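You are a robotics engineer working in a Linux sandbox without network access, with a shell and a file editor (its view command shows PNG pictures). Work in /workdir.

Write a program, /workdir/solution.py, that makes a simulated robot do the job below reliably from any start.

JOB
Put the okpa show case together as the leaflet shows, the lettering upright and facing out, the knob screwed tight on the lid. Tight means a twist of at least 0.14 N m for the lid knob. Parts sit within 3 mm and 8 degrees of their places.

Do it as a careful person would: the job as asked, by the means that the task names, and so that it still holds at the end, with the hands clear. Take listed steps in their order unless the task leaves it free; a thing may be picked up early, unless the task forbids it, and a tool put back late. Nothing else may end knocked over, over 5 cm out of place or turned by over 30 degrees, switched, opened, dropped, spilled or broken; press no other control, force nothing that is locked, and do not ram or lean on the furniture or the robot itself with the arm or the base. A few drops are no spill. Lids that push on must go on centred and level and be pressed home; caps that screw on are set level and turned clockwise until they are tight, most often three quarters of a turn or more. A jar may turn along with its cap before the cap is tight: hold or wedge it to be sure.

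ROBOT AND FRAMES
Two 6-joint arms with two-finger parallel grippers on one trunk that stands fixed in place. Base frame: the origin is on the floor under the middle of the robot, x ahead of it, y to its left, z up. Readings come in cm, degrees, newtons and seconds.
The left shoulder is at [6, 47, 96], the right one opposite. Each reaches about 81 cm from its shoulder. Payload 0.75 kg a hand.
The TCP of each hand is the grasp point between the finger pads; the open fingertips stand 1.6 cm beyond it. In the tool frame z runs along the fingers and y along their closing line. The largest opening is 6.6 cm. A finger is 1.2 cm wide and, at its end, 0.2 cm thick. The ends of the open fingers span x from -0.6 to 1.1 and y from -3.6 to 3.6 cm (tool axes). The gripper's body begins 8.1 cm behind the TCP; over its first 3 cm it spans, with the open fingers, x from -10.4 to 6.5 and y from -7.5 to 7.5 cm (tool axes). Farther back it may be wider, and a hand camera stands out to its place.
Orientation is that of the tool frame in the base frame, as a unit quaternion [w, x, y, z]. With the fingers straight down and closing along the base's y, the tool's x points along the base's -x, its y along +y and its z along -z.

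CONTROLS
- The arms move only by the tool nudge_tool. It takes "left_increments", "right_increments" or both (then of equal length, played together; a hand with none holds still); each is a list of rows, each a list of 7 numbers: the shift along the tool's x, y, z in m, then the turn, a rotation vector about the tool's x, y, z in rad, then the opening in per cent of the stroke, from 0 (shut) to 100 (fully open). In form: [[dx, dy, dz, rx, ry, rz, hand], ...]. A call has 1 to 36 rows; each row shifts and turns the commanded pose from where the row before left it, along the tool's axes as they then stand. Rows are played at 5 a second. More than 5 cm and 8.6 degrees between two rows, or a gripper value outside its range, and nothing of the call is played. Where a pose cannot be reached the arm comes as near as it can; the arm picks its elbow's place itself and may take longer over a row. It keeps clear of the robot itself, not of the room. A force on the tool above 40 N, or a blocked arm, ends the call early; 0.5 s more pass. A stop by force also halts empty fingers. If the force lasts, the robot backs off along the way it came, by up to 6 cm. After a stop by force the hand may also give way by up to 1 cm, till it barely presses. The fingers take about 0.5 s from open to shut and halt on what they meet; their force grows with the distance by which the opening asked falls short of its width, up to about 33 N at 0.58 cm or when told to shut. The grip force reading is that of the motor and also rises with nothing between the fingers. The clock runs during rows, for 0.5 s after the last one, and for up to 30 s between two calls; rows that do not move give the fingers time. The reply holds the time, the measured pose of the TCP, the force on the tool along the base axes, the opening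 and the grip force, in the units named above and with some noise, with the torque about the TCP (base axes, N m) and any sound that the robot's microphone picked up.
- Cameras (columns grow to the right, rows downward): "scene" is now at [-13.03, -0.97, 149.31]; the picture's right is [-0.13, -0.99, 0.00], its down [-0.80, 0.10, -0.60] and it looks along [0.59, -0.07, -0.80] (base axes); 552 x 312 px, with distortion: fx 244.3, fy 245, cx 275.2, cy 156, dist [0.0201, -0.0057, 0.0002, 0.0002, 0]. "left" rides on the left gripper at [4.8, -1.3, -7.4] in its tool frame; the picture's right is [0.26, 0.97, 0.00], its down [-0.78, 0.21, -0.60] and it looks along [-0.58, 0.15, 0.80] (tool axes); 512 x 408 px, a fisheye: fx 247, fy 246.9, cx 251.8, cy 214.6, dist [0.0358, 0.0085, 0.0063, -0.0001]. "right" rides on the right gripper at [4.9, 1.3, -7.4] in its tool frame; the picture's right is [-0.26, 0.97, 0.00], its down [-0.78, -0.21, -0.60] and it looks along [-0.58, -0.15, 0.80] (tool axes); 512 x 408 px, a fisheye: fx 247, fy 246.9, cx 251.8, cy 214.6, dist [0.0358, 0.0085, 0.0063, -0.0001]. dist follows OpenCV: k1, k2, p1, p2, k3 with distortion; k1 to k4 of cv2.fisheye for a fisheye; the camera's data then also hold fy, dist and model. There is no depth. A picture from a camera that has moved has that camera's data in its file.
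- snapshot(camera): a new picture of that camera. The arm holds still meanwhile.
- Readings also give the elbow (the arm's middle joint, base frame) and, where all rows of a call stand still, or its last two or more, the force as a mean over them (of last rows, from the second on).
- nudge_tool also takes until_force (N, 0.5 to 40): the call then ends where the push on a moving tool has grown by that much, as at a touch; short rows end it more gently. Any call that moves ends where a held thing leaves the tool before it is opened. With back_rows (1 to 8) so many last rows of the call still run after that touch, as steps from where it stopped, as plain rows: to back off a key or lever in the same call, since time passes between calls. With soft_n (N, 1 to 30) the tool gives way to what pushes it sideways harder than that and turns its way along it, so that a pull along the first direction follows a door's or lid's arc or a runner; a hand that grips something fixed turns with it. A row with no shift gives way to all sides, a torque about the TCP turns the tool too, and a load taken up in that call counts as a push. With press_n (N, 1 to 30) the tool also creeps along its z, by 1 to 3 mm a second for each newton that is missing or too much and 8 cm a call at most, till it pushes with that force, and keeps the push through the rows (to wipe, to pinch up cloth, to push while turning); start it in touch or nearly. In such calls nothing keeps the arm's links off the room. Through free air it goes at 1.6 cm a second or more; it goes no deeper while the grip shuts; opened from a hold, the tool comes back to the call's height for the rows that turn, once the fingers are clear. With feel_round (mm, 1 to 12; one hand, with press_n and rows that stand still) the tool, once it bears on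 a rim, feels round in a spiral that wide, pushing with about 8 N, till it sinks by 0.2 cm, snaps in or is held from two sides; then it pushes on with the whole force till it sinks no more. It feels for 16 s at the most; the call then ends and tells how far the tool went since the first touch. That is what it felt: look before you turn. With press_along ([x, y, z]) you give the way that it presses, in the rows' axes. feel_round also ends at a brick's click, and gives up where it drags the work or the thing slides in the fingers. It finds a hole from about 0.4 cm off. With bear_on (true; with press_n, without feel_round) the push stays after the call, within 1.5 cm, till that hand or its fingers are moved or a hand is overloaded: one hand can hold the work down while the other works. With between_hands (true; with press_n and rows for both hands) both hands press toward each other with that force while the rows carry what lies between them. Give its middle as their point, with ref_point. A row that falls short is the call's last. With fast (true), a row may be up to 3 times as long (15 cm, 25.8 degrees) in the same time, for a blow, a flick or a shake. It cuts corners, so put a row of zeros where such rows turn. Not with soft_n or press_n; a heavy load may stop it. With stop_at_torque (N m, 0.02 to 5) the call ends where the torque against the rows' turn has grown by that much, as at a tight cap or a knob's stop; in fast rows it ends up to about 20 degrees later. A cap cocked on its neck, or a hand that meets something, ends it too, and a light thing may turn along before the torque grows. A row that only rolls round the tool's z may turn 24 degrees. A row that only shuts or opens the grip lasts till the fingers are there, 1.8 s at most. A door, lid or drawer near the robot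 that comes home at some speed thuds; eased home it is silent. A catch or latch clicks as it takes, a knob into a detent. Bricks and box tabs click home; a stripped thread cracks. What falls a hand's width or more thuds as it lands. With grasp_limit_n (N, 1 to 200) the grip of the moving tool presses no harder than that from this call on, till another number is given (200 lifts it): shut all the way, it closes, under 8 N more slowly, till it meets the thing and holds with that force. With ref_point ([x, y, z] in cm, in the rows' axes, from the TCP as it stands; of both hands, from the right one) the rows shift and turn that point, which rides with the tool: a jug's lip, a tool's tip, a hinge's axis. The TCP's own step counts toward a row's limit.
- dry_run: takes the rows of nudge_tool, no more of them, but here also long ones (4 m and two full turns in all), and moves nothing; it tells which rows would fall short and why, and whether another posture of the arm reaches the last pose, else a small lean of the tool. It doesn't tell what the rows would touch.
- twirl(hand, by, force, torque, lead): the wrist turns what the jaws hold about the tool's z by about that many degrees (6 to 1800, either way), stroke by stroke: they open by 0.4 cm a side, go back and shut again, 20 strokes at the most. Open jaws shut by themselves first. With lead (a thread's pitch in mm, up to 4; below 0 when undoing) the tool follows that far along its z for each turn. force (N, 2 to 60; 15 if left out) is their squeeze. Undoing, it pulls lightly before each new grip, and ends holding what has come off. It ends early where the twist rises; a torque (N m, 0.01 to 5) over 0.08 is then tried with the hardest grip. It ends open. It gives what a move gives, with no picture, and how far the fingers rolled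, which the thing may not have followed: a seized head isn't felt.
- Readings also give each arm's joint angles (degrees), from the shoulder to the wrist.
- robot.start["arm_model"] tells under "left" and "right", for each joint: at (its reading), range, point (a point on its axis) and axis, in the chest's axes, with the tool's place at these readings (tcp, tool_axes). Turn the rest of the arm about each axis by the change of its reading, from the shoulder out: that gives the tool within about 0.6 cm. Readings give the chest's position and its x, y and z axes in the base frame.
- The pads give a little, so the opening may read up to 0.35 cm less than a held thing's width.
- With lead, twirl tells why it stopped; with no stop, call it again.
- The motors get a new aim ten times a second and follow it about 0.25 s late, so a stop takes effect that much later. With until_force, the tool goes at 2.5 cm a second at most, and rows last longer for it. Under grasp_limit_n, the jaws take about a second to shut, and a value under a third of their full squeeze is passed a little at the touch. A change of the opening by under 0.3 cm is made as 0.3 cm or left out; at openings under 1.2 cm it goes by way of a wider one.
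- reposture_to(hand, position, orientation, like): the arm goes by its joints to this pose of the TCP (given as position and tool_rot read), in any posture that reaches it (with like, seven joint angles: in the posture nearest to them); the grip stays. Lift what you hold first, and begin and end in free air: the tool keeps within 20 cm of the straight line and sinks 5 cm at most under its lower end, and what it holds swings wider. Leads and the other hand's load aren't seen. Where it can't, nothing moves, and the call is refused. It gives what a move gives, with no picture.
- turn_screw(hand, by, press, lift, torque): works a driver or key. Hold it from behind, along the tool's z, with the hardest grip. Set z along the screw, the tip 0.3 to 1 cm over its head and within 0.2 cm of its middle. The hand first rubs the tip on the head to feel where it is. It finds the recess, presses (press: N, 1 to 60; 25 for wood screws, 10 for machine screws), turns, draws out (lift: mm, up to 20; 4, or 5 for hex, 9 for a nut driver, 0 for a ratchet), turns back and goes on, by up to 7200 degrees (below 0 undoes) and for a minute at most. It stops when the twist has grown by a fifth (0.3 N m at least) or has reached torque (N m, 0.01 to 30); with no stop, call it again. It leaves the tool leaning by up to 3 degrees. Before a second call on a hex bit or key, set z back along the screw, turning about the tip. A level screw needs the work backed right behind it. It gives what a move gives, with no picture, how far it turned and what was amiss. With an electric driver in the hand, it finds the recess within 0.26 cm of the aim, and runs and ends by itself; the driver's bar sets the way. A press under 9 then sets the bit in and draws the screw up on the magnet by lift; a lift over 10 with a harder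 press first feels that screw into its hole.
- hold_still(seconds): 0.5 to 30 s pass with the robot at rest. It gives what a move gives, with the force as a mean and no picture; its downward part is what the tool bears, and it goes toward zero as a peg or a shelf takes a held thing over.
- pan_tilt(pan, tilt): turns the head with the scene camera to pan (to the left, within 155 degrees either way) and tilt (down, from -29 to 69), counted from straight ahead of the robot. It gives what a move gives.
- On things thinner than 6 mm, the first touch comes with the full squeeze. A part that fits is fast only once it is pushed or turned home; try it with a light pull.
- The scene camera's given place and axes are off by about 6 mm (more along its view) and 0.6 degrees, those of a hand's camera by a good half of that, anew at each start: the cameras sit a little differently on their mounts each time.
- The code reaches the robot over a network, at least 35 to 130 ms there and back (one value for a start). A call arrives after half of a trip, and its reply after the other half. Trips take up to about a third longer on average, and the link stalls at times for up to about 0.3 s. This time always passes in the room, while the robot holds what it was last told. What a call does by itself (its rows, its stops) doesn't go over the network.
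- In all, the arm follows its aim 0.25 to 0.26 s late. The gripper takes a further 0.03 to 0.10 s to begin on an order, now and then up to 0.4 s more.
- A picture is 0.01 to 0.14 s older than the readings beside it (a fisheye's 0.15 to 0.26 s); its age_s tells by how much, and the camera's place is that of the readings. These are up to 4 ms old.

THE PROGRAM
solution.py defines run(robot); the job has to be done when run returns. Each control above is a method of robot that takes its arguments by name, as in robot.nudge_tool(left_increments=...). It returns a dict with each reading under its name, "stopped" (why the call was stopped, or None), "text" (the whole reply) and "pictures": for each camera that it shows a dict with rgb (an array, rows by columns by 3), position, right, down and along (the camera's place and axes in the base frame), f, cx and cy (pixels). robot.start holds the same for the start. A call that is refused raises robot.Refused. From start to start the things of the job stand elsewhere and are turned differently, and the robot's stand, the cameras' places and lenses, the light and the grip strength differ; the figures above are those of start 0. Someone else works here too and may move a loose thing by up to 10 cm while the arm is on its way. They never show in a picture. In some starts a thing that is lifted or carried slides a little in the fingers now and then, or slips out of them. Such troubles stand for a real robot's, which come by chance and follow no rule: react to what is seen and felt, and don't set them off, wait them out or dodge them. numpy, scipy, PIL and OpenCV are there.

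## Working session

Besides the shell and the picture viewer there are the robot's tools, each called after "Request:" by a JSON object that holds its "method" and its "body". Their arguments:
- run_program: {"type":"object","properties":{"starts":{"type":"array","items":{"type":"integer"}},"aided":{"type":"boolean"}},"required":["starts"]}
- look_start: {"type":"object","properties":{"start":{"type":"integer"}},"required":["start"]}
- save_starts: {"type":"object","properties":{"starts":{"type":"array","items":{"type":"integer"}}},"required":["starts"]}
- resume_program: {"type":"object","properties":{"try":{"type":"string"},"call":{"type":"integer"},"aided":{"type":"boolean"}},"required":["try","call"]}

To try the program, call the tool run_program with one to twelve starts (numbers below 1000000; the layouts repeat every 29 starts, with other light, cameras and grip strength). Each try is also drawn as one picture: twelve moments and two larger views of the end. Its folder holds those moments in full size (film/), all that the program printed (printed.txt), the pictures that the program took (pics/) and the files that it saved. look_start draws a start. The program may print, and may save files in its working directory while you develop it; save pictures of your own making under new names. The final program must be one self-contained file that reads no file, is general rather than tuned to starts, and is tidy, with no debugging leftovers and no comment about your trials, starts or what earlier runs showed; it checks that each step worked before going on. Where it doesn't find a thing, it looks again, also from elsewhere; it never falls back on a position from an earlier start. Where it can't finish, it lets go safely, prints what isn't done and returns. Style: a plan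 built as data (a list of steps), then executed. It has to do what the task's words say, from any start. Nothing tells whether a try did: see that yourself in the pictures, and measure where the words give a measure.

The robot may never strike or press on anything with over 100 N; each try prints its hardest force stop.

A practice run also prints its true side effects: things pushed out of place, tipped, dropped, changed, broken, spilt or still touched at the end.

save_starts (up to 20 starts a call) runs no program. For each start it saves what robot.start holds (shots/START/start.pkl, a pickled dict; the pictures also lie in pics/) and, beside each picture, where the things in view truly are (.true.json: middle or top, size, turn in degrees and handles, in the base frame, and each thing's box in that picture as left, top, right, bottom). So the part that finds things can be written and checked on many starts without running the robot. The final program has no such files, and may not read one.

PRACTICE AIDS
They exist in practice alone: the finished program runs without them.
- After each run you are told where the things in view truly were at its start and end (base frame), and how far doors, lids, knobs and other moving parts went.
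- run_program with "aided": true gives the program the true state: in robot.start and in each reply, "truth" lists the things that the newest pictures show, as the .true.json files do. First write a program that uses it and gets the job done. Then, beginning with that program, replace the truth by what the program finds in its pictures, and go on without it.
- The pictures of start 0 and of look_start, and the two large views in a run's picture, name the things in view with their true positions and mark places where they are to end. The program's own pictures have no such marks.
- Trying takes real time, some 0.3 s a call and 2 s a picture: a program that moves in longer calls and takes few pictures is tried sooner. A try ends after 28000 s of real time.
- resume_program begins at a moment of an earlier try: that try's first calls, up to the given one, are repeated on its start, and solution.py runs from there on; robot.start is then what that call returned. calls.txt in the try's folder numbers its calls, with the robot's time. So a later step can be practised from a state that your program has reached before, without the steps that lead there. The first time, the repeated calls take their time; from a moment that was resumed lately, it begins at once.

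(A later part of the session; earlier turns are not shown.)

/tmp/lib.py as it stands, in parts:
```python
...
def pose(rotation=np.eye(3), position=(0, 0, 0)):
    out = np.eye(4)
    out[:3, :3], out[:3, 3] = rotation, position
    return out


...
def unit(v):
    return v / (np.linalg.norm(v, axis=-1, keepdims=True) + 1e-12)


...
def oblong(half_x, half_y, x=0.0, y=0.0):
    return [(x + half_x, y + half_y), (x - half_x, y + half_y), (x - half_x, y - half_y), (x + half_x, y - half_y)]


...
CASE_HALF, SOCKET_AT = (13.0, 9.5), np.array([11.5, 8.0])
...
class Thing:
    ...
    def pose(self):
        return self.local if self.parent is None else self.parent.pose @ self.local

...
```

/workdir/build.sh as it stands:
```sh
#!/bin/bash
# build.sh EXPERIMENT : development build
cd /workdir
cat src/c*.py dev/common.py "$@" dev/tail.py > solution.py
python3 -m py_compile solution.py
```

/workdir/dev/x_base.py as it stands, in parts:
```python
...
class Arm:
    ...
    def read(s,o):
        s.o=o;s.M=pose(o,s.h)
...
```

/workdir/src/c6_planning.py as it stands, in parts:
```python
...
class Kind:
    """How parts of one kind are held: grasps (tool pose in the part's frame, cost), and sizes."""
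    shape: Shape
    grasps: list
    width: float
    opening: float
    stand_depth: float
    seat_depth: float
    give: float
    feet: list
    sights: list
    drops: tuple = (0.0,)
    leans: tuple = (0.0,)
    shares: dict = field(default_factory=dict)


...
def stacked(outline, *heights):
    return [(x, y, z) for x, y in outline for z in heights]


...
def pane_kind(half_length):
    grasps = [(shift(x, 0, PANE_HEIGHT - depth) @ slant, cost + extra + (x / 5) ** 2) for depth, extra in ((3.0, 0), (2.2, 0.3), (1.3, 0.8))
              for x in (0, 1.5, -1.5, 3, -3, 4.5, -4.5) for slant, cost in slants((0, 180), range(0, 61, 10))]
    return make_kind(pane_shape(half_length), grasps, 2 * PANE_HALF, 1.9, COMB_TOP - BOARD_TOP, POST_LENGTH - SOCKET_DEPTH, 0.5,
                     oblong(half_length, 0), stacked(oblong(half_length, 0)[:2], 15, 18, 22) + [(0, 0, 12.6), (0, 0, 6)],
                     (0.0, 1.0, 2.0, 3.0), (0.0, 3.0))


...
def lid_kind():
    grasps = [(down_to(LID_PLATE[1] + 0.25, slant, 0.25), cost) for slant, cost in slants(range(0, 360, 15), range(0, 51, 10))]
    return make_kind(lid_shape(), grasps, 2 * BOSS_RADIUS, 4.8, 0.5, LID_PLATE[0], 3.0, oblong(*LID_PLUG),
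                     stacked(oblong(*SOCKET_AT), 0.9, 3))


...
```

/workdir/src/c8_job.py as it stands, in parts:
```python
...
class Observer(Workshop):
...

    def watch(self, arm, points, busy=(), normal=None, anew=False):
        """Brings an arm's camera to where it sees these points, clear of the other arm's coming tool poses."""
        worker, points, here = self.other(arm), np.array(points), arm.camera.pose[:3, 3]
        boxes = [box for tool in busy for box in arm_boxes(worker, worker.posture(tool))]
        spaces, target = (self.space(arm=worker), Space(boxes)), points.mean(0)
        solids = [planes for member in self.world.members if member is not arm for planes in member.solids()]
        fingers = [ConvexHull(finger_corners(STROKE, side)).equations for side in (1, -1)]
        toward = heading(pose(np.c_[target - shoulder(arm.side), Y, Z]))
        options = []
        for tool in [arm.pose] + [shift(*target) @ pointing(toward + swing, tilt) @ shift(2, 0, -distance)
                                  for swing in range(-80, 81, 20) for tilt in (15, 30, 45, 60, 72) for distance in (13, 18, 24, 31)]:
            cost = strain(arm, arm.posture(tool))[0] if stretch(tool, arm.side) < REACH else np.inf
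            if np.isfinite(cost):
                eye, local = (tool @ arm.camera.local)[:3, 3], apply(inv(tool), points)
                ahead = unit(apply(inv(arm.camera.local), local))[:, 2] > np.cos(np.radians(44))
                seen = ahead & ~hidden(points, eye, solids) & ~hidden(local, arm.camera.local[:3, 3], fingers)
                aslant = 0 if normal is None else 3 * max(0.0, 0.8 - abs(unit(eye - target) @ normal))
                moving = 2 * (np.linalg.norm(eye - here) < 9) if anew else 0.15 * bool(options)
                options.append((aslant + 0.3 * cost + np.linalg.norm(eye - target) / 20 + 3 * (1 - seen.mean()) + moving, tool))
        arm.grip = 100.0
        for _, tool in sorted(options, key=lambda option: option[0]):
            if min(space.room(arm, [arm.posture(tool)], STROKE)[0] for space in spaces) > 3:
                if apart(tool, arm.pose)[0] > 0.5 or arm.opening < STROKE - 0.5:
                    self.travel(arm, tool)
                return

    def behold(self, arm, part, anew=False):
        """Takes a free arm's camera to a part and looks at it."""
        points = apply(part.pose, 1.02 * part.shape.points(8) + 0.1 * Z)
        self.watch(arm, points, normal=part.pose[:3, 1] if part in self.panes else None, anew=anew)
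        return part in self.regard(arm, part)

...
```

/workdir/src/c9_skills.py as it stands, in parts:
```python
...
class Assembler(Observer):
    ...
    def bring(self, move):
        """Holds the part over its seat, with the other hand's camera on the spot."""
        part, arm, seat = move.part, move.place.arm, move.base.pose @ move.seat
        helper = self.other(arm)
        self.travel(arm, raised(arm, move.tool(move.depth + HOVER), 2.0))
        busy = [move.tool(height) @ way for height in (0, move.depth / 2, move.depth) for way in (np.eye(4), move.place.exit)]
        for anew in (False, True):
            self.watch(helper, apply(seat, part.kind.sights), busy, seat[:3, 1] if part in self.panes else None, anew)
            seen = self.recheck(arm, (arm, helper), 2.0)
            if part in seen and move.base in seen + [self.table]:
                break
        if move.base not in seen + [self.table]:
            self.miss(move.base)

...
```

View /workdir/pics/a.png

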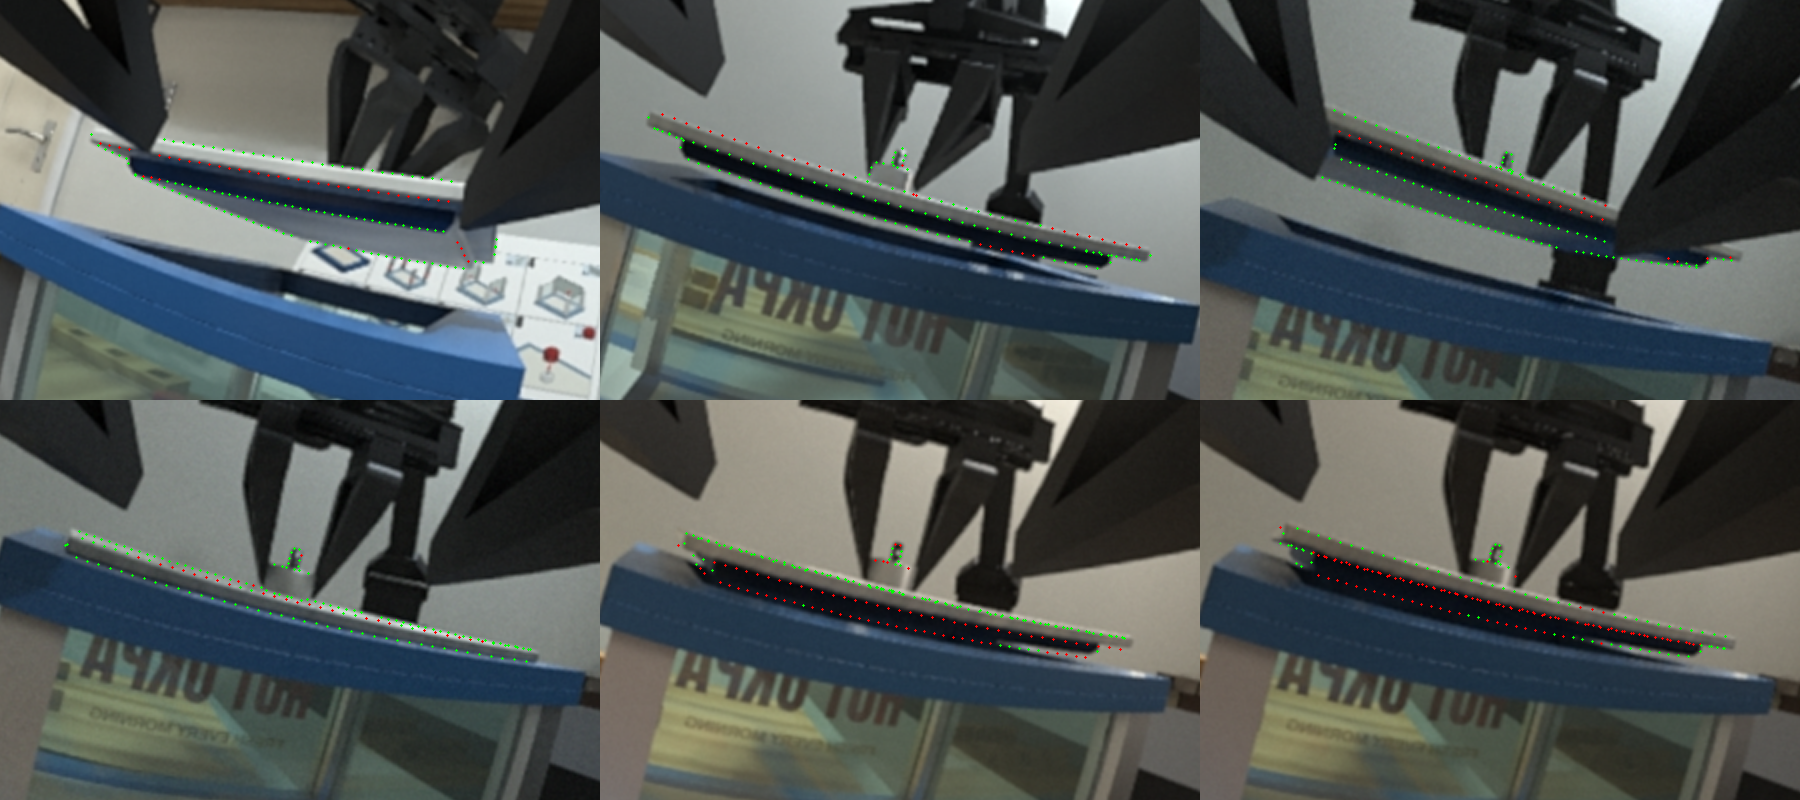

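```bash
cd /workdir; export OMP_NUM_THREADS=1; python3 - <<'EOF'
p='src/c6_planning.py';s=open(p).read()
s=s.replace('''    sights: list
    drops''','''    sights: list
    face: tuple = (0, 0, 0)
    drops''')
s=s.replace('''[(0, 0, 12.6), (0, 0, 6)],
                     (0.0, 1.0''','''[(0, 0, 12.6), (0, 0, 6)],
                     Y, (0.0, 1.0''')
s=s.replace("stacked(oblong(*SOCKET_AT), 0.9, 3))","stacked(oblong(*SOCKET_AT), 0.9, 3), Z)")
open(p,'w').write(s)
p='src/c8_job.py';s=open(p).read()
s=s.replace("def watch(self, arm, points, busy=(), normal=None, anew=False):","def watch(self, arm, points, face, anew, busy=()):")
s=s.replace("aslant = 0 if normal is None else 3 * max(0.0, 0.8 - abs(unit(eye - target) @ normal))","aslant = 3 * max(0.0, 0.8 - abs(unit(eye - target) @ face))")
s=s.replace("self.watch(arm, points, normal=part.pose[:3, 1] if part in self.panes else None, anew=anew)","self.watch(arm, points, part.pose[:3, :3] @ part.kind.face, anew)")
s=s.replace('''sees these points, clear of the other arm's coming tool poses."""''','''sees these points, across a face if there is one, clear of the other arm's coming tool poses."""''')
open(p,'w').write(s)
p='src/c9_skills.py';s=open(p).read()
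s=s.replace("busy, seat[:3, 1] if part in self.panes else None, anew)","seat[:3, :3] @ part.kind.face, anew, busy)")
open(p,'w').write(s)
EOF
grep -n "self.watch" src/*.py; dev/tb.sh 14 19 823 12 12;  dev/tb.sh 14 8 558 8 8
```

```text
src/c8_job.py:246:        self.watch(arm, points, part.pose[:3, :3] @ part.kind.face, anew)
src/c9_skills.py:103:            self.watch(helper, apply(seat, part.kind.sights), seat[:3, :3] @ part.kind.face, anew, busy)
   line [ 0.12 -0.12  1.12  0.36  1.3  -0.74]
   wide 806 l top frame same 0.97 [ 0.01  0.18  0.01 -0.05  0.07  0.06]
   line [ 0.29  0.07  1.41  0.2   0.45 -0.28]
   line [ 0.07 -0.02  0.99 -0.31  0.18 -0.21]
  felt [-0.35 -0.27  0.52 -1.06  1.08 -0.14] -0.18 [-0.4 -3.1  9.2]
  in hand moved [-0.    0.02  0.03  1.83 -0.55  0.26] [0.02 0.01 0.04 1.07 0.85 0.47] 3.29
   line [-0.19 -0.02  1.31 -0.12  0.39  0.15]
   line [-0.26 -0.04  1.22 -0.21  0.49  0.1 ]
  felt [-0.48 -0.31  0.52 -1.09  1.12 -0.11] -0.18 [ 1.4 -2.9  7.7]
   wide 822 r lid same 0.83 [ 0.07 -0.28 -0.05  0.06  0.02 -0.03]
  in hand moved [-0.01  0.01  0.03  1.15 -0.79  0.21] [0.02 0.01 0.04 1.03 0.86 0.45] 3.29
set the knob on the stud: the knob has shifted in the fingers
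TROUBLE 823 ['fit', 'carry_out', 'insert', 'enter', 'as_planned']
knob          cost 0.0 seat [0. 0.] | l tilt 22^ at [-0.1  0.7  2.1] c0.0 c0.0 d0
   wide 828 l top frame same 0.97 [-0.01  0.22  0.02 -0.05  0.    0.06]
   wide 829 r top frame same 0.95 [-0.03  0.21 -0.03 -0.07 -0.13  0.05]
  in hand moved [-0.1  -0.03  0.14 -4.1  -0.17 -0.6 ] [0.02 0.01 0.04 0.95 1.04 0.61] 3.29
   wide 831 l top frame same 0.98 [ 0.02  0.15  0.01  0.11 -0.06  0.06]
   wide 832 r top frame same 0.99 [-0.03  0.15 -0.01 -0.12 -0.13 -0.18]
  in hand moved [-0.01  0.   -0.04 -0.15  0.88 -0.01] [0.02 0.01 0.04 0.86 0.82 0.55] 3.29
   line [-0.15  0.09  1.2   0.95 -0.55  0.41]
   line [ 0.14  0.    1.2   0.02 -0.18  0.18]
   wide 838 l knob same 0.63 [-0.13 -0.14 -0.04 -4.1   3.5  -1.3 ]
   line [-0.05 -0.13  0.9  -3.97  3.4  -1.12]
   line [ 0.05 -0.11  1.08 -1.01  0.14 -0.47]
   see 546 l knob 0.36 16 False
  at grasp [-0.    0.02 -0.05  0.17 -0.16  0.46] [0.17 0.21 0.14 1.05 0.21 1.81]
   see 550 l knob 0.21 15 False
  in hand moved [ 0.09 -0.    0.07 -0.06  0.05 -0.11] [ 0.13  0.03  0.18 10.45  1.66  3.31] 3.51
   wide 553 l knob JUMP 0.73 [ -0.69   0.52   0.8   -3.13  21.92 -15.44]
  in hand moved [ -0.12  -0.09   0.94 -23.83  -9.94  -2.85] [0.03 0.03 0.06 1.38 0.81 1.04] 3.51
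  in hand moved [ 0.04 -0.01 -0.16 -1.32 -1.18  0.04] [0.02 0.01 0.04 0.87 0.44 0.75] 3.47
set the knob on the stud: the knob has shifted in the fingers
TROUBLE 558 ['fit', 'carry_out', 'insert', 'enter', 'as_planned']
knob          cost 0.1 seat [0. 0.] | l tilt 47 at [-0.1 -0.2  1.5] c0.0 c0.1 d0
  in hand moved [-0.03 -0.    0.06 -0.03 -0.17 -0.65] [0.03 0.01 0.04 0.97 0.49 0.77] 3.47
  in hand moved [ 0.01  0.   -0.02 -0.13  0.21 -0.27] [0.02 0.01 0.04 0.87 0.43 0.68] 3.47
   line [-0.02  0.04  1.83 -0.2  -0.26 -0.47]
   line [ 0.04 -0.05  1.4  -0.26 -0.2  -0.04]
  felt [ 0.19 -0.53  0.79 -1.46 -1.43 -0.46] 0.09 [ 0.6 -2.2  7.4]
   wide 575 r lid same 0.94 [-0.05 -0.09 -0.01 -0.01  0.04  0.22]
  in hand moved [ 0.02  0.   -0.01  0.24 -0.32 -0.06] [0.02 0.01 0.04 0.76 0.4  0.52] 3.47
```

```bash
cd /workdir; export OMP_NUM_THREADS=1; cp /tmp/m_014_start21.pkl /tmp/keep21.pkl; timeout 200 python3 dev/rec.py src 014_start21; cp /tmp/keep21.pkl /tmp/m_014_start21.pkl; tail -15 /tmp/rp_014_start21/dev.txt | cut -c1-160; python3 -m pyflakes /tmp/lib.py 2>/dev/null | head; ./build.sh
```

```text
55 stand post 1 in the pl - the second hand did not get hold of the post
014_start21 56 658 84
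  locate leaflet [68.3  8.6  0.   0.   0.   3.3] 0.86
  locate lid [ 37.3 -35.3   0.9   0.    0.   79.5] 0.80
  locate knob [43.1 27.6  0.9  0.   0.   0. ] 1.00
   see 10 l post board 0.30 32 False
DONE 13 find the parts cpu 6
  tips [-11.39   7.85   1.61] [-11.17  -7.86   1.46]
plinth [40.8  -7.   74.09  0.    0.   -0.32] [41.02 -6.29 74.11 -0.01  0.    2.63]
DONE 29 draw the plinth within reach cpu 9
post          cost 5.9 seat [11.5 -8. ] | l tilt 60^ at [ 0.9 -0.   8. ] c0.9 => r tilt 10 at [ 0.   0.  12.3] c0.1 via [30. -9. 60.]
  at grasp [-0.13 -0.12  0.09  0.24 -0.23 -0.22] [0.18 0.21 0.22 0.42 0.33 0.44]
  in hand moved [-0.05  0.    0.01  0.24 -0.12  0.2 ] [0.13 0.03 0.19 0.24 0.22 0.25] 1.94
  in hand moved [ 0.09 -0.   -0.01 -0.08  0.24 -0.09] [0.1  0.03 0.15 0.24 0.17 0.25] 1.94
  at grasp [-0.19 -0.03  0.05 -0.03  0.08 -0.14] [0.12 0.07 0.19 0.12 0.2  0.3 ]
stand post 1 in the plinth: the second hand did not get hold of the post
TROUBLE 55 ['fit', 'carry_out', 'hand_over', 'grab']
```

Request:
{"method": "run_program", "body": {"starts": [7,12,26,0,4,14,17,27,1,2,3,5], "aided": true}}

```text
start 7: the program ran to its end; ended at 1588 s after 1035 calls; force stops 0; side effects: case frame is still touched; case right is still touched; picture: runs/017_start7/film.png
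truly, at the start (base frame, cm): show case plinth middle [51.7, 2.3, 75.3], turned 178.0 degrees; corner post middle [59.0, 42.6, 82.6], turned 98.0 degrees; corner post middle [59.8, 36.6, 82.6], turned -82.0 degrees; corner post middle [60.6, 30.7, 82.6], turned -172.0 degrees; corner post middle [61.4, 24.7, 82.6], turned 8.0 degrees; top frame middle [42.5, 29.7, 75.8], turned -82.0 degrees; lettered pane middle [50.6, -31.1, 81.2], turned -89.0 degrees; short pane middle [54.3, -31.1, 81.2], turned -89.0 degrees; short pane middle [58.0, -31.0, 81.2], turned -89.0 degrees; long plain pane middle [61.7, -31.0, 81.2], turned -89.0 degrees; show case lid middle [40.5, -33.4, 76.8], turned 96.0 degrees; lid knob middle [42.6, 29.2, 76.1], turned 98.0 degrees; yellow t-shirt middle [65.0, 59.4, 77.5], its own corners (two of the hem, then the upper outer ends) [[64.5, 51.3, 74.2], [62.7, 58.9, 74.1], [74.8, 61.0, 74.1], [57.7, 53.3, 74.3]], the middle of its top edge [70.3, 68.6, 74.2], 17% lying open
truly, at the end (base frame, cm): show case plinth middle [41.7, -11.5, 75.9], turned -177.0 degrees; corner post middle [52.8, -2.5, 82.4], turned -177.0 degrees; corner post middle [29.9, -3.6, 82.5], turned -87.0 degrees; corner post middle [53.6, -18.5, 83.3], turned 93.0 degrees; corner post middle [30.8, -19.6, 83.4], turned 3.0 degrees; top frame middle [29.6, 8.8, 80.0], turned 23.0 degrees; lettered pane middle [42.6, -18.2, 83.9], turned 7.0 degrees; short pane middle [53.3, -10.6, 83.4], turned 93.0 degrees; short pane middle [23.9, -12.0, 79.0], turned -94.0 degrees; long plain pane middle [41.3, -3.7, 83.0], turned -173.0 degrees; show case lid middle [40.6, -33.2, 76.8], turned 96.0 degrees; lid knob middle [42.6, 29.2, 76.1], turned 98.0 degrees; pane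 board middle [47.1, -31.1, 75.5], turned -89.0 degrees; post board middle [48.0, 30.5, 75.3], turned -82.0 degrees
25 draw the plinth within - a fingertip is not in its socket
41 draw the plinth within - a fingertip is not in its socket
57 draw the plinth within - a fingertip is not in its socket
244 slide in short pane 1 - the arm stopped on its way: stopped in row 10 (right hand): the held t
356 slide in the plain lon - the plain pane has shifted in the fingers
498 slide in the lettered  - the lettered pane has shifted in the fingers
505 slide in the lettered  - the plinth is not where it was
640 slide in the lettered  - the lettered pane does not go in
707 slide in the lettered  - the lettered pane has shifted in the fingers
788 set the top frame on t - the top frame has shifted in the fingers
797 set the top frame on t - the top frame has shifted in the fingers
822 set the top frame on t - the top frame has shifted in the fingers
876 set the top frame on t - the top frame has shifted in the fingers
885 set the top frame on t - the top frame has shifted in the fingers
930 set the top frame on t - the top frame has shifted in the fingers
958 set the top frame on t - the top frame does not sit right
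1004 set the top frame on t - the top frame has shifted in the fingers
1028 set the top frame on t - the top frame has shifted in the fingers

start 12: the program ran to its end; ended at 1029 s after 544 calls; force stops 0; side effects: none; picture: runs/017_start12/film.png
truly, at the start (base frame, cm): show case plinth middle [41.9, -12.6, 75.3], turned -98.0 degrees; corner post middle [54.9, 30.6, 82.6], turned 92.0 degrees; corner post middle [55.0, 24.6, 82.6], turned -88.0 degrees; corner post middle [55.2, 18.6, 82.6], turned -178.0 degrees; corner post middle [55.4, 12.6, 82.6], turned 2.0 degrees; top frame middle [37.2, 19.6, 75.8], turned -88.0 degrees; lettered pane middle [46.0, -44.5, 81.2], turned -94.0 degrees; short pane middle [49.7, -44.7, 81.2], turned -94.0 degrees; short pane middle [53.4, -44.9, 81.2], turned -94.0 degrees; long plain pane middle [57.1, -45.2, 81.2], turned -94.0 degrees; show case lid middle [34.6, -43.8, 76.8], turned -94.0 degrees; lid knob middle [58.6, 6.6, 76.1], turned 2.0 degrees; yellow t-shirt middle [60.0, 49.4, 77.5], its own corners (two of the hem, then the upper outer ends) [[59.5, 41.3, 74.2], [57.7, 48.9, 74.1], [69.8, 51.0, 74.1], [52.7, 43.3, 74.3]], the middle of its top edge [65.3, 58.6, 74.2], 17% lying open; pane board middle [42.4, -44.2, 75.5], turned -94.0 degrees
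truly, at the end (base frame, cm): show case plinth middle [33.0, -9.5, 75.3], turned -92.0 degrees; corner post middle [24.4, -20.7, 82.3], turned -2.0 degrees; corner post middle [25.5, 2.3, 82.3], turned -93.0 degrees; corner post middle [40.4, -21.4, 82.3], turned 88.0 degrees; top frame middle [33.0, -9.5, 90.2], turned 88.0 degrees; lettered pane middle [25.0, -9.1, 82.9], turned -93.0 degrees; short pane middle [32.5, -21.0, 82.9], turned -2.0 degrees; show case lid middle [33.0, -9.4, 92.3], turned -92.0 degrees; lid knob middle [33.0, -9.4, 94.3], turned -57.0 degrees; pane board middle [42.4, -44.3, 75.5], turned -94.0 degrees; post board middle [42.7, 19.8, 75.3], turned -88.0 degrees; yellow t-shirt middle [60.0, 49.4, 77.5], its own corners (two of the hem, then the upper outer ends) [[59.5, 41.3, 74.2], [57.7, 48.9, 74.1], [69.8, 51.0, 74.1], [52.7, 43.3, 74.3]], the middle of its top edge [65.3, 58.6, 74.2], 17% lying open
89 stand post 2 in the pl - the post has shifted in the fingers
260 slide in short pane 2 - the short pane has shifted in the fingers
342 slide in the lettered  - the lettered pane has shifted in the fingers
378 set the top frame on t - the arm stopped on its way: stopped in row 6 (left hand): the held thi

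start 26: the program ran to its end; ended at 1200 s after 564 calls; force stops 0; side effects: none; picture: runs/017_start26/film.png
truly, at the start (base frame, cm): show case plinth middle [50.5, 9.4, 75.3], turned -103.0 degrees; corner post middle [62.3, 50.6, 82.6], turned 89.0 degrees; corner post middle [62.2, 44.6, 82.6], turned -91.0 degrees; corner post middle [62.2, 38.6, 82.6], turned 179.0 degrees; corner post middle [62.1, 32.6, 82.6], turned -1.0 degrees; top frame middle [44.2, 40.3, 75.8], turned -91.0 degrees; lettered pane middle [51.8, -24.8, 81.2], turned -81.0 degrees; short pane middle [55.5, -24.2, 81.2], turned -81.0 degrees; short pane middle [59.1, -23.7, 81.2], turned -81.0 degrees; long plain pane middle [62.8, -23.1, 81.2], turned -81.0 degrees; show case lid middle [40.5, -26.6, 76.8], turned -81.0 degrees; lid knob middle [44.2, 39.8, 76.1], turned 89.0 degrees; pane board middle [48.2, -25.4, 75.5], turned -81.0 degrees; yellow t-shirt middle [65.0, 69.4, 77.5], its own corners (two of the hem, then the upper outer ends) [[64.5, 61.3, 74.2], [62.7, 68.9, 74.1], [74.8, 71.0, 74.1], [57.7, 63.3, 74.3]], the middle of its top edge [70.3, 78.6, 74.2], 17% lying open
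truly, at the end (base frame, cm): show case plinth middle [38.4, 6.4, 75.3], turned -93.0 degrees; corner post middle [31.0, 18.2, 82.3], turned -93.0 degrees; corner post middle [29.8, -4.8, 82.4], turned -3.0 degrees; top frame middle [38.5, 6.4, 90.2], turned -93.0 degrees; lettered pane middle [30.4, 6.8, 82.9], turned -93.0 degrees; short pane middle [37.9, -5.2, 82.9], turned 177.0 degrees; show case lid middle [38.6, 6.4, 92.3], turned 87.0 degrees; lid knob middle [38.6, 6.4, 94.3], turned 29.0 degrees; post board middle [49.7, 40.3, 75.3], turned -91.0 degrees; pane board middle [47.9, -25.6, 75.5], turned -82.0 degrees
104 stand post 2 in the pl - the post does not sit right

start 0: the program ran to its end; ended at 683 s after 370 calls; force stops 0; side effects: none; picture: runs/017_start0/film.png
truly, at the start (base frame, cm): show case plinth middle [51.9, 1.2, 75.3], turned -93.0 degrees; corner post middle [61.4, 41.8, 82.6], turned 87.0 degrees; corner post middle [61.1, 35.9, 82.6], turned -93.0 degrees; corner post middle [60.7, 29.9, 82.6], turned 177.0 degrees; corner post middle [60.3, 23.9, 82.6], turned -3.0 degrees; top frame middle [42.8, 32.4, 75.8], turned -93.0 degrees; lettered pane middle [51.7, -29.9, 81.2], turned -83.0 degrees; short pane middle [55.4, -29.5, 81.2], turned -83.0 degrees; short pane middle [59.1, -29.0, 81.2], turned -83.0 degrees; long plain pane middle [62.7, -28.6, 81.2], turned -83.0 degrees; show case lid middle [40.4, -31.3, 76.8], turned -83.0 degrees; lid knob middle [56.7, 19.9, 76.1], turned -6.0 degrees; yellow t-shirt middle [65.0, 59.4, 77.5], its own corners (two of the hem, then the upper outer ends) [[64.5, 51.3, 74.2], [62.7, 58.9, 74.1], [74.8, 61.0, 74.1], [57.7, 53.3, 74.3]], the middle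 of its top edge [70.3, 68.6, 74.2], 17% lying open
truly, at the end (base frame, cm): show case plinth middle [38.2, 3.5, 75.3], turned -92.0 degrees; corner post middle [45.8, -8.3, 82.3], turned 88.0 degrees; corner post middle [29.8, -7.6, 82.3], turned -2.0 degrees; corner post middle [46.7, 14.7, 82.3], turned 178.0 degrees; corner post middle [30.7, 15.4, 82.3], turned -93.0 degrees; top frame middle [42.8, 32.4, 75.8], turned -93.0 degrees; lettered pane middle [51.6, -30.0, 81.2], turned -83.0 degrees; short pane middle [38.8, 14.9, 82.9], turned -2.0 degrees; short pane middle [37.9, -7.9, 82.9], turned -2.0 degrees; long plain pane middle [51.6, 1.6, 75.9], turned -79.0 degrees; show case lid middle [40.3, -31.3, 76.8], turned -83.0 degrees; lid knob middle [56.7, 19.9, 76.1], turned -6.0 degrees; post board middle [48.3, 32.1, 75.3], turned -93.0 degrees; pane board middle [48.0, -30.4, 75.5], turned -83.0 degrees
267 slide in the plain lon - the arm stopped on its way: stopped in row 15 (right hand): the held t
280 slide in the plain lon - the pane board is not where it was
294 slide in the plain lon - the pane board is not where it was
306 slide in the plain lon - the pane board is not where it was
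318 slide in the plain lon - the pane board is not where it was
331 slide in the plain lon - the pane board is not where it was
343 slide in the plain lon - the pane board is not where it was
356 slide in the plain lon - the pane board is not where it was
368 slide in the plain lon - the pane board is not where it was

start 4: the program ran to its end; ended at 888 s after 526 calls; force stops 5, the hardest at 47 N; side effects: none; picture: runs/017_start4/film.png
truly, at the start (base frame, cm): show case plinth middle [48.7, 7.0, 75.3], turned -105.0 degrees; corner post middle [59.1, 49.7, 82.6], turned 86.0 degrees; corner post middle [58.7, 43.7, 82.6], turned -94.0 degrees; corner post middle [58.4, 37.7, 82.6], turned 176.0 degrees; corner post middle [58.0, 31.7, 82.6], turned -4.0 degrees; top frame middle [40.5, 40.4, 75.8], turned -94.0 degrees; lettered pane middle [51.9, -26.2, 81.2], turned -86.0 degrees; short pane middle [55.6, -26.0, 81.2], turned -86.0 degrees; short pane middle [59.2, -25.7, 81.2], turned -86.0 degrees; long plain pane middle [62.9, -25.4, 81.2], turned -86.0 degrees; show case lid middle [41.0, -23.7, 76.8], turned 86.0 degrees; lid knob middle [40.5, 39.9, 76.1], turned 86.0 degrees; pane board middle [48.3, -26.5, 75.5], turned -86.0 degrees; yellow t-shirt middle [65.0, 69.4, 77.5], its own corners (two of the hem, then the upper outer ends) [[64.5, 61.3, 74.2], [62.7, 68.9, 74.1], [74.8, 71.0, 74.1], [57.7, 63.3, 74.3]], the middle of its top edge [70.3, 78.6, 74.2], 17% lying open; post board middle [46.0, 40.0, 75.3], turned -94.0 degrees
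truly, at the end (base frame, cm): show case plinth middle [37.9, 7.2, 75.3], turned -89.0 degrees; corner post middle [46.3, -4.1, 82.4], turned 91.0 degrees; corner post middle [30.2, -4.5, 82.3], turned 2.0 degrees; corner post middle [45.8, 18.9, 82.4], turned -178.0 degrees; corner post middle [29.6, 18.5, 82.3], turned -89.0 degrees; top frame middle [40.5, 40.4, 75.8], turned -94.0 degrees; lettered pane middle [29.9, 6.8, 82.9], turned -89.0 degrees; short pane middle [37.7, 18.7, 82.9], turned 2.0 degrees; short pane middle [38.3, -4.3, 82.9], turned -178.0 degrees; long plain pane middle [46.1, 7.5, 82.9], turned -89.0 degrees; show case lid middle [40.9, -23.7, 76.8], turned 86.0 degrees; lid knob middle [40.5, 39.9, 76.1], turned 86.0 degrees; post board middle [46.0, 40.0, 75.3], turned -94.0 degrees; pane board middle [48.3, -26.5, 75.5], turned -86.0 degrees
67 stand post 1 in the pl - the post does not sit right
377 slide in the lettered  - the lettered pane does not sit right
421 slide in the lettered  - the lettered pane does not sit right
431 slide in the lettered  - the arm stopped on its way: stopped in row 6 (left hand): the force on
453 slide in the lettered  - the lettered pane has shifted in the fingers
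482 slide in the lettered  - the lettered pane does not sit right
493 slide in the lettered  - the arm stopped on its way: stopped in row 6 (left hand): the force on
503 slide in the lettered  - the arm stopped on its way: stopped in row 6 (left hand): the force on
513 slide in the lettered  - the arm stopped on its way: stopped in row 6 (left hand): the force on
523 slide in the lettered  - the arm stopped on its way: stopped in row 6 (left hand): the force on

start 14: the program ran to its end; ended at 1064 s after 510 calls; force stops 0; side effects: none; picture: runs/017_start14/film.png
truly, at the start (base frame, cm): show case plinth middle [44.7, 8.1, 75.3], turned 0.0 degrees; corner post middle [60.6, 45.2, 82.6], turned 89.0 degrees; corner post middle [60.4, 39.2, 82.6], turned -91.0 degrees; corner post middle [60.3, 33.2, 82.6], turned 179.0 degrees; corner post middle [60.2, 27.2, 82.6], turned -1.0 degrees; top frame middle [42.3, 35.1, 75.8], turned -91.0 degrees; lettered pane middle [51.2, -23.7, 81.2], turned -84.0 degrees; short pane middle [54.9, -23.3, 81.2], turned -84.0 degrees; short pane middle [58.6, -23.0, 81.2], turned -84.0 degrees; long plain pane middle [62.3, -22.6, 81.2], turned -84.0 degrees; show case lid middle [38.3, -27.2, 76.8], turned 81.0 degrees; lid knob middle [55.1, 30.2, 76.1], turned -90.0 degrees; pane board middle [47.6, -24.0, 75.5], turned -84.0 degrees; yellow t-shirt middle [65.0, 64.4, 77.5], its own corners (two of the hem, then the upper outer ends) [[64.5, 56.4, 74.2], [62.7, 63.9, 74.1], [74.8, 66.1, 74.1], [57.7, 58.4, 74.3]], the middle of its top edge [70.2, 73.6, 74.2], 17% lying open
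truly, at the end (base frame, cm): show case plinth middle [41.4, 9.4, 75.3], turned 0.0 degrees; corner post middle [29.8, 1.5, 82.3], turned -1.0 degrees; corner post middle [29.9, 17.5, 82.3], turned -91.0 degrees; top frame middle [41.4, 9.4, 90.2], turned 180.0 degrees; lettered pane middle [41.4, 1.4, 82.9], turned -1.0 degrees; short pane middle [29.8, 9.6, 82.9], turned -91.0 degrees; show case lid middle [41.5, 9.3, 92.3], turned 0.0 degrees; lid knob middle [41.5, 9.3, 94.3], turned -165.0 degrees; post board middle [47.8, 35.0, 75.3], turned -91.0 degrees; pane board middle [47.5, -24.2, 75.5], turned -85.0 degrees
431 set the knob on the st - the knob has shifted in the fingers

start 17: the program ran to its end; ended at 1067 s after 531 calls; force stops 0; side effects: none; picture: runs/017_start17/film.png
truly, at the start (base frame, cm): show case plinth middle [46.4, 4.5, 75.3], turned 19.0 degrees; corner post middle [62.3, 48.2, 82.6], turned 88.0 degrees; corner post middle [62.1, 42.2, 82.6], turned -92.0 degrees; corner post middle [61.9, 36.2, 82.6], turned 178.0 degrees; corner post middle [61.7, 30.2, 82.6], turned -2.0 degrees; top frame middle [44.0, 38.4, 75.8], turned -92.0 degrees; lettered pane middle [51.0, -27.7, 81.2], turned -84.0 degrees; short pane middle [54.7, -27.3, 81.2], turned -84.0 degrees; short pane middle [58.4, -26.9, 81.2], turned -84.0 degrees; long plain pane middle [62.0, -26.5, 81.2], turned -84.0 degrees; show case lid middle [39.7, -28.9, 76.8], turned -84.0 degrees; lid knob middle [60.6, 22.7, 75.7], turned 147.0 degrees; yellow t-shirt middle [65.0, 64.4, 77.5], its own corners (two of the hem, then the upper outer ends) [[64.5, 56.3, 74.2], [62.7, 63.9, 74.1], [74.8, 66.0, 74.1], [57.7, 58.3, 74.3]],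 the middle of its top edge [70.3, 73.6, 74.2], 17% lying open; pane board middle [47.4, -28.1, 75.5], turned -84.0 degrees; post board middle [49.5, 38.2, 75.3], turned -92.0 degrees
truly, at the end (base frame, cm): show case plinth middle [42.2, 9.5, 75.3], turned 6.0 degrees; corner post middle [31.6, 0.3, 82.3], turned 5.0 degrees; corner post middle [29.9, 16.3, 82.3], turned -84.0 degrees; top frame middle [42.2, 9.5, 90.2], turned 6.0 degrees; lettered pane middle [43.1, 1.5, 82.9], turned 6.0 degrees; short pane middle [30.7, 8.2, 82.9], turned -84.0 degrees; show case lid middle [42.3, 9.5, 92.3], turned -173.0 degrees; lid knob middle [42.3, 9.5, 94.3], turned 113.0 degrees; post board middle [49.4, 38.2, 75.3], turned -92.0 degrees; pane board middle [47.4, -28.1, 75.5], turned -84.0 degrees
25 draw the plinth within - a fingertip is not in its socket
462 set the knob on the st - the knob has shifted in the fingers

start 27: the program ran to its end; ended at 1777 s after 1206 calls; force stops 0; side effects: none; picture: runs/017_start27/film.png
truly, at the start (base frame, cm): show case plinth middle [49.7, -0.4, 75.3], turned -23.0 degrees; corner post middle [59.3, 41.2, 82.6], turned 91.0 degrees; corner post middle [59.3, 35.2, 82.6], turned -89.0 degrees; corner post middle [59.4, 29.2, 82.6], turned -179.0 degrees; corner post middle [59.5, 23.2, 82.6], turned 1.0 degrees; top frame middle [41.4, 30.4, 75.8], turned -89.0 degrees; lettered pane middle [50.7, -32.5, 81.2], turned -83.0 degrees; short pane middle [54.3, -32.0, 81.2], turned -83.0 degrees; short pane middle [58.0, -31.5, 81.2], turned -83.0 degrees; long plain pane middle [61.7, -31.1, 81.2], turned -83.0 degrees; show case lid middle [39.4, -33.9, 76.8], turned -83.0 degrees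; lid knob middle [41.4, 29.9, 76.1], turned 91.0 degrees; pane board middle [47.1, -32.9, 75.5], turned -83.0 degrees; post board middle [46.9, 30.5, 75.3], turned -89.0 degrees
truly, at the end (base frame, cm): show case plinth middle [40.6, 4.2, 75.3], turned -2.0 degrees; corner post middle [52.6, 11.8, 82.4], turned 178.0 degrees; corner post middle [28.4, -3.3, 82.4], turned -2.0 degrees; corner post middle [52.2, -4.1, 82.4], turned 88.0 degrees; corner post middle [29.1, 12.6, 82.4], turned -92.0 degrees; top frame middle [41.6, 30.0, 75.8], turned -89.0 degrees; lettered pane middle [40.4, -3.2, 83.4], turned 0.0 degrees; short pane middle [28.8, 4.6, 82.9], turned -93.0 degrees; short pane middle [52.4, 3.9, 82.9], turned -91.0 degrees; long plain pane middle [41.0, 12.2, 82.9], turned -2.0 degrees; show case lid middle [39.2, -33.9, 76.8], turned -83.0 degrees; lid knob middle [41.4, 29.9, 76.1], turned 91.0 degrees; pane board middle [46.9, -33.0, 75.5], turned -83.0 degrees; post board middle [46.9, 30.5, 75.3], turned -89.0 degrees
29 draw the plinth within - the plinth did not follow the fingers
134 stand post 3 in the pl - the post has shifted in the fingers
142 stand post 3 in the pl - the post has shifted in the fingers
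393 slide in the lettered  - the lettered pane does not sit right
437 slide in the lettered  - the lettered pane does not sit right
572 set the top frame on t - the top frame has shifted in the fingers
639 set the top frame on t - the top frame has shifted in the fingers
703 set the top frame on t - the top frame has shifted in the fingers
785 set the top frame on t - the top frame does not go in
840 set the top frame on t - the top frame has shifted in the fingers
895 set the top frame on t - the top frame has shifted in the fingers
978 set the top frame on t - the top frame has shifted in the fingers
1052 set the top frame on t - the top frame does not go in
1140 set the top frame on t - the top frame does not go in

start 1: the program ran to its end; ended at 1098 s after 502 calls; force stops 0; side effects: none; picture: runs/017_start1/film.png
truly, at the start (base frame, cm): show case plinth middle [39.5, -6.9, 75.3], turned -180.0 degrees; corner post middle [55.3, 31.5, 82.6], turned 85.0 degrees; corner post middle [54.8, 25.5, 82.6], turned -95.0 degrees; corner post middle [54.2, 19.6, 82.6], turned 175.0 degrees; corner post middle [53.7, 13.6, 82.6], turned -5.0 degrees; top frame middle [36.4, 22.7, 75.8], turned -95.0 degrees; lettered pane middle [46.3, -36.5, 81.2], turned -93.0 degrees; short pane middle [50.0, -36.7, 81.2], turned -93.0 degrees; short pane middle [53.7, -36.9, 81.2], turned -93.0 degrees; long plain pane middle [57.4, -37.0, 81.2], turned -93.0 degrees; show case lid middle [35.0, -35.9, 76.8], turned -93.0 degrees; lid knob middle [36.4, 22.2, 76.1], turned 85.0 degrees; post board middle [41.9, 22.2, 75.3], turned -95.0 degrees; pane board middle [42.8, -36.3, 75.5], turned -93.0 degrees; show case leaflet middle [76.4, 2.2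, 87.3], turned -75.0 degrees
truly, at the end (base frame, cm): show case plinth middle [36.6, -6.6, 75.3], turned 180.0 degrees; corner post middle [25.1, -14.6, 82.3], turned 0.0 degrees; corner post middle [48.2, 1.3, 82.3], turned 180.0 degrees; corner post middle [25.2, 1.5, 82.3], turned -90.0 degrees; top frame middle [36.7, -6.6, 90.2], turned 179.0 degrees; lettered pane middle [36.5, -14.6, 82.9], turned -1.0 degrees; short pane middle [25.1, -6.4, 82.9], turned 89.0 degrees; long plain pane middle [36.7, 1.4, 82.9], turned 179.0 degrees; show case lid middle [36.7, -6.6, 92.3], turned 180.0 degrees; lid knob middle [36.7, -6.6, 94.3], turned 77.0 degrees; pane board middle [42.8, -36.3, 75.5], turned -93.0 degrees; post board middle [41.9, 22.2, 75.3], turned -95.0 degrees; yellow t-shirt middle [60.0, 54.4, 77.5], its own corners (two of the hem, then the upper outer ends) [[59.5, 46.4, 74.2], [57.7, 53.9, 74.1], [69.8, 56.1, 74.1], [52.7, 48.4, 74.3]], the middle of its top edge [65.2, 63.6, 74.2], 17% lying open
25 draw the plinth within - a fingertip is not in its socket
253 slide in short pane 2 - the short pane has shifted in the fingers

start 2: the program ran to its end; ended at 1044 s after 491 calls; force stops 0; side effects: none; picture: runs/017_start2/film.png
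truly, at the start (base frame, cm): show case plinth middle [37.9, 4.2, 75.3], turned 85.0 degrees; corner post middle [56.8, 45.1, 82.6], turned 91.0 degrees; corner post middle [56.9, 39.1, 82.6], turned -89.0 degrees; corner post middle [57.1, 33.1, 82.6], turned -179.0 degrees; corner post middle [57.2, 27.1, 82.6], turned 1.0 degrees; top frame middle [39.0, 34.1, 75.8], turned -89.0 degrees; lettered pane middle [46.1, -25.5, 81.2], turned -90.0 degrees; short pane middle [49.8, -25.5, 81.2], turned -90.0 degrees; short pane middle [53.5, -25.5, 81.2], turned -90.0 degrees; long plain pane middle [57.2, -25.5, 81.2], turned -90.0 degrees; show case lid middle [34.7, -25.5, 76.8], turned -90.0 degrees; lid knob middle [52.9, 31.9, 76.1], turned -90.0 degrees; pane board middle [42.5, -25.5, 75.5], turned -90.0 degrees; yellow t-shirt middle [60.0, 64.4, 77.5], its own corners (two of the hem, then the upper outer ends) [[59.5, 56.4, 74.2], [57.7, 63.9, 74.1], [69.8, 66.1, 74.1], [52.7, 58.4, 74.3]], the middle of its top edge [65.2, 73.6, 74.2], 17% lying open
truly, at the end (base frame, cm): show case plinth middle [33.9, 3.2, 75.3], turned 89.0 degrees; corner post middle [41.8, -8.4, 82.4], turned 90.0 degrees; corner post middle [25.9, 14.8, 82.4], turned -91.0 degrees; corner post middle [25.7, -8.2, 82.4], turned -1.0 degrees; top frame middle [33.8, 3.2, 90.2], turned -91.0 degrees; lettered pane middle [25.8, 3.2, 82.9], turned -91.0 degrees; short pane middle [33.8, -8.3, 82.9], turned -1.0 degrees; long plain pane middle [41.8, 3.1, 82.9], turned -91.0 degrees; show case lid middle [33.9, 3.1, 92.3], turned 89.0 degrees; lid knob middle [33.9, 3.1, 94.3], turned -179.0 degrees; post board middle [44.5, 34.3, 75.3], turned -89.0 degrees; pane board middle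 [42.5, -25.5, 75.5], turned -90.0 degrees

start 3: the program ran to its end; ended at 1140 s after 555 calls; force stops 0; side effects: none; picture: runs/017_start3/film.png
truly, at the start (base frame, cm): show case plinth middle [45.9, -9.6, 75.3], turned -176.0 degrees; corner post middle [55.2, 31.3, 82.6], turned 95.0 degrees; corner post middle [55.8, 25.3, 82.6], turned -85.0 degrees; corner post middle [56.3, 19.3, 82.6], turned -175.0 degrees; corner post middle [56.9, 13.3, 82.6], turned 5.0 degrees; top frame middle [38.3, 19.1, 75.8], turned -85.0 degrees; lettered pane middle [46.2, -37.4, 81.2], turned -94.0 degrees; short pane middle [49.9, -37.6, 81.2], turned -94.0 degrees; short pane middle [53.6, -37.9, 81.2], turned -94.0 degrees; long plain pane middle [57.3, -38.2, 81.2], turned -94.0 degrees; show case lid middle [34.8, -36.5, 76.8], turned -94.0 degrees; lid knob middle [50.8, 32.5, 76.1], turned 2.0 degrees; post board middle [43.8, 19.6, 75.3], turned -85.0 degrees; pane board middle [42.6, -37.1, 75.5], turned -94.0 degrees
truly, at the end (base frame, cm): show case plinth middle [36.6, -7.7, 75.3], turned 180.0 degrees; corner post middle [25.1, -15.6, 82.4], turned 1.0 degrees; corner post middle [48.2, 0.3, 82.3], turned -180.0 degrees; corner post middle [25.2, 0.4, 82.4], turned -90.0 degrees; top frame middle [36.6, -7.7, 90.2], turned 0.0 degrees; lettered pane middle [36.5, -15.7, 82.9], turned 0.0 degrees; short pane middle [25.1, -7.6, 82.9], turned 90.0 degrees; show case lid middle [36.7, -7.7, 92.3], turned -179.0 degrees; lid knob middle [36.7, -7.7, 94.3], turned 71.0 degrees; pane board middle [42.6, -37.1, 75.5], turned -94.0 degrees; post board middle [43.8, 19.6, 75.3], turned -85.0 degrees; yellow t-shirt middle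 [60.0, 49.4, 77.5], its own corners (two of the hem, then the upper outer ends) [[59.5, 41.4, 74.2], [57.7, 48.9, 74.1], [69.8, 51.1, 74.1], [52.7, 43.4, 74.3]], the middle of its top edge [65.2, 58.6, 74.2], 17% lying open
160 stand post 3 in the pl - the post does not sit right
471 set the knob on the st - the knob is not where it was

start 5: the program ran to its end; ended at 1293 s after 534 calls; force stops 0; side effects: none; picture: runs/017_start5/film.png
truly, at the start (base frame, cm): show case plinth middle [44.5, -0.8, 75.3], turned -16.0 degrees; corner post middle [58.2, 40.8, 82.6], turned 90.0 degrees; corner post middle [58.2, 34.8, 82.6], turned -90.0 degrees; corner post middle [58.3, 28.8, 82.6], turned -180.0 degrees; corner post middle [58.3, 22.8, 82.6], turned 0.0 degrees; top frame middle [40.2, 30.2, 75.8], turned -90.0 degrees; lettered pane middle [51.5, -30.2, 81.2], turned -92.0 degrees; short pane middle [55.2, -30.4, 81.2], turned -92.0 degrees; short pane middle [58.9, -30.5, 81.2], turned -92.0 degrees; long plain pane middle [62.6, -30.6, 81.2], turned -92.0 degrees; show case lid middle [38.5, -35.1, 76.8], turned 98.0 degrees; lid knob middle [40.2, 29.7, 76.1], turned 90.0 degrees; pane board middle [47.9, -30.1, 75.5], turned -92.0 degrees; post board middle [45.7, 30.2, 75.3], turned -90.0 degrees
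truly, at the end (base frame, cm): show case plinth middle [41.6, 4.1, 75.3], turned -4.0 degrees; corner post middle [29.5, -3.1, 82.3], turned -4.0 degrees; corner post middle [30.6, 12.9, 82.3], turned -94.0 degrees; top frame middle [41.6, 4.1, 90.2], turned 176.0 degrees; lettered pane middle [41.0, -3.9, 82.9], turned -4.0 degrees; short pane middle [30.1, 4.8, 82.9], turned -94.0 degrees; show case lid middle [41.6, 4.1, 92.3], turned -3.0 degrees; lid knob middle [41.6, 4.1, 94.3], turned -16.0 degrees; post board middle [45.7, 30.2, 75.3], turned -90.0 degrees; pane board middle [47.9, -30.1, 75.5], turned -92.0 degrees
```

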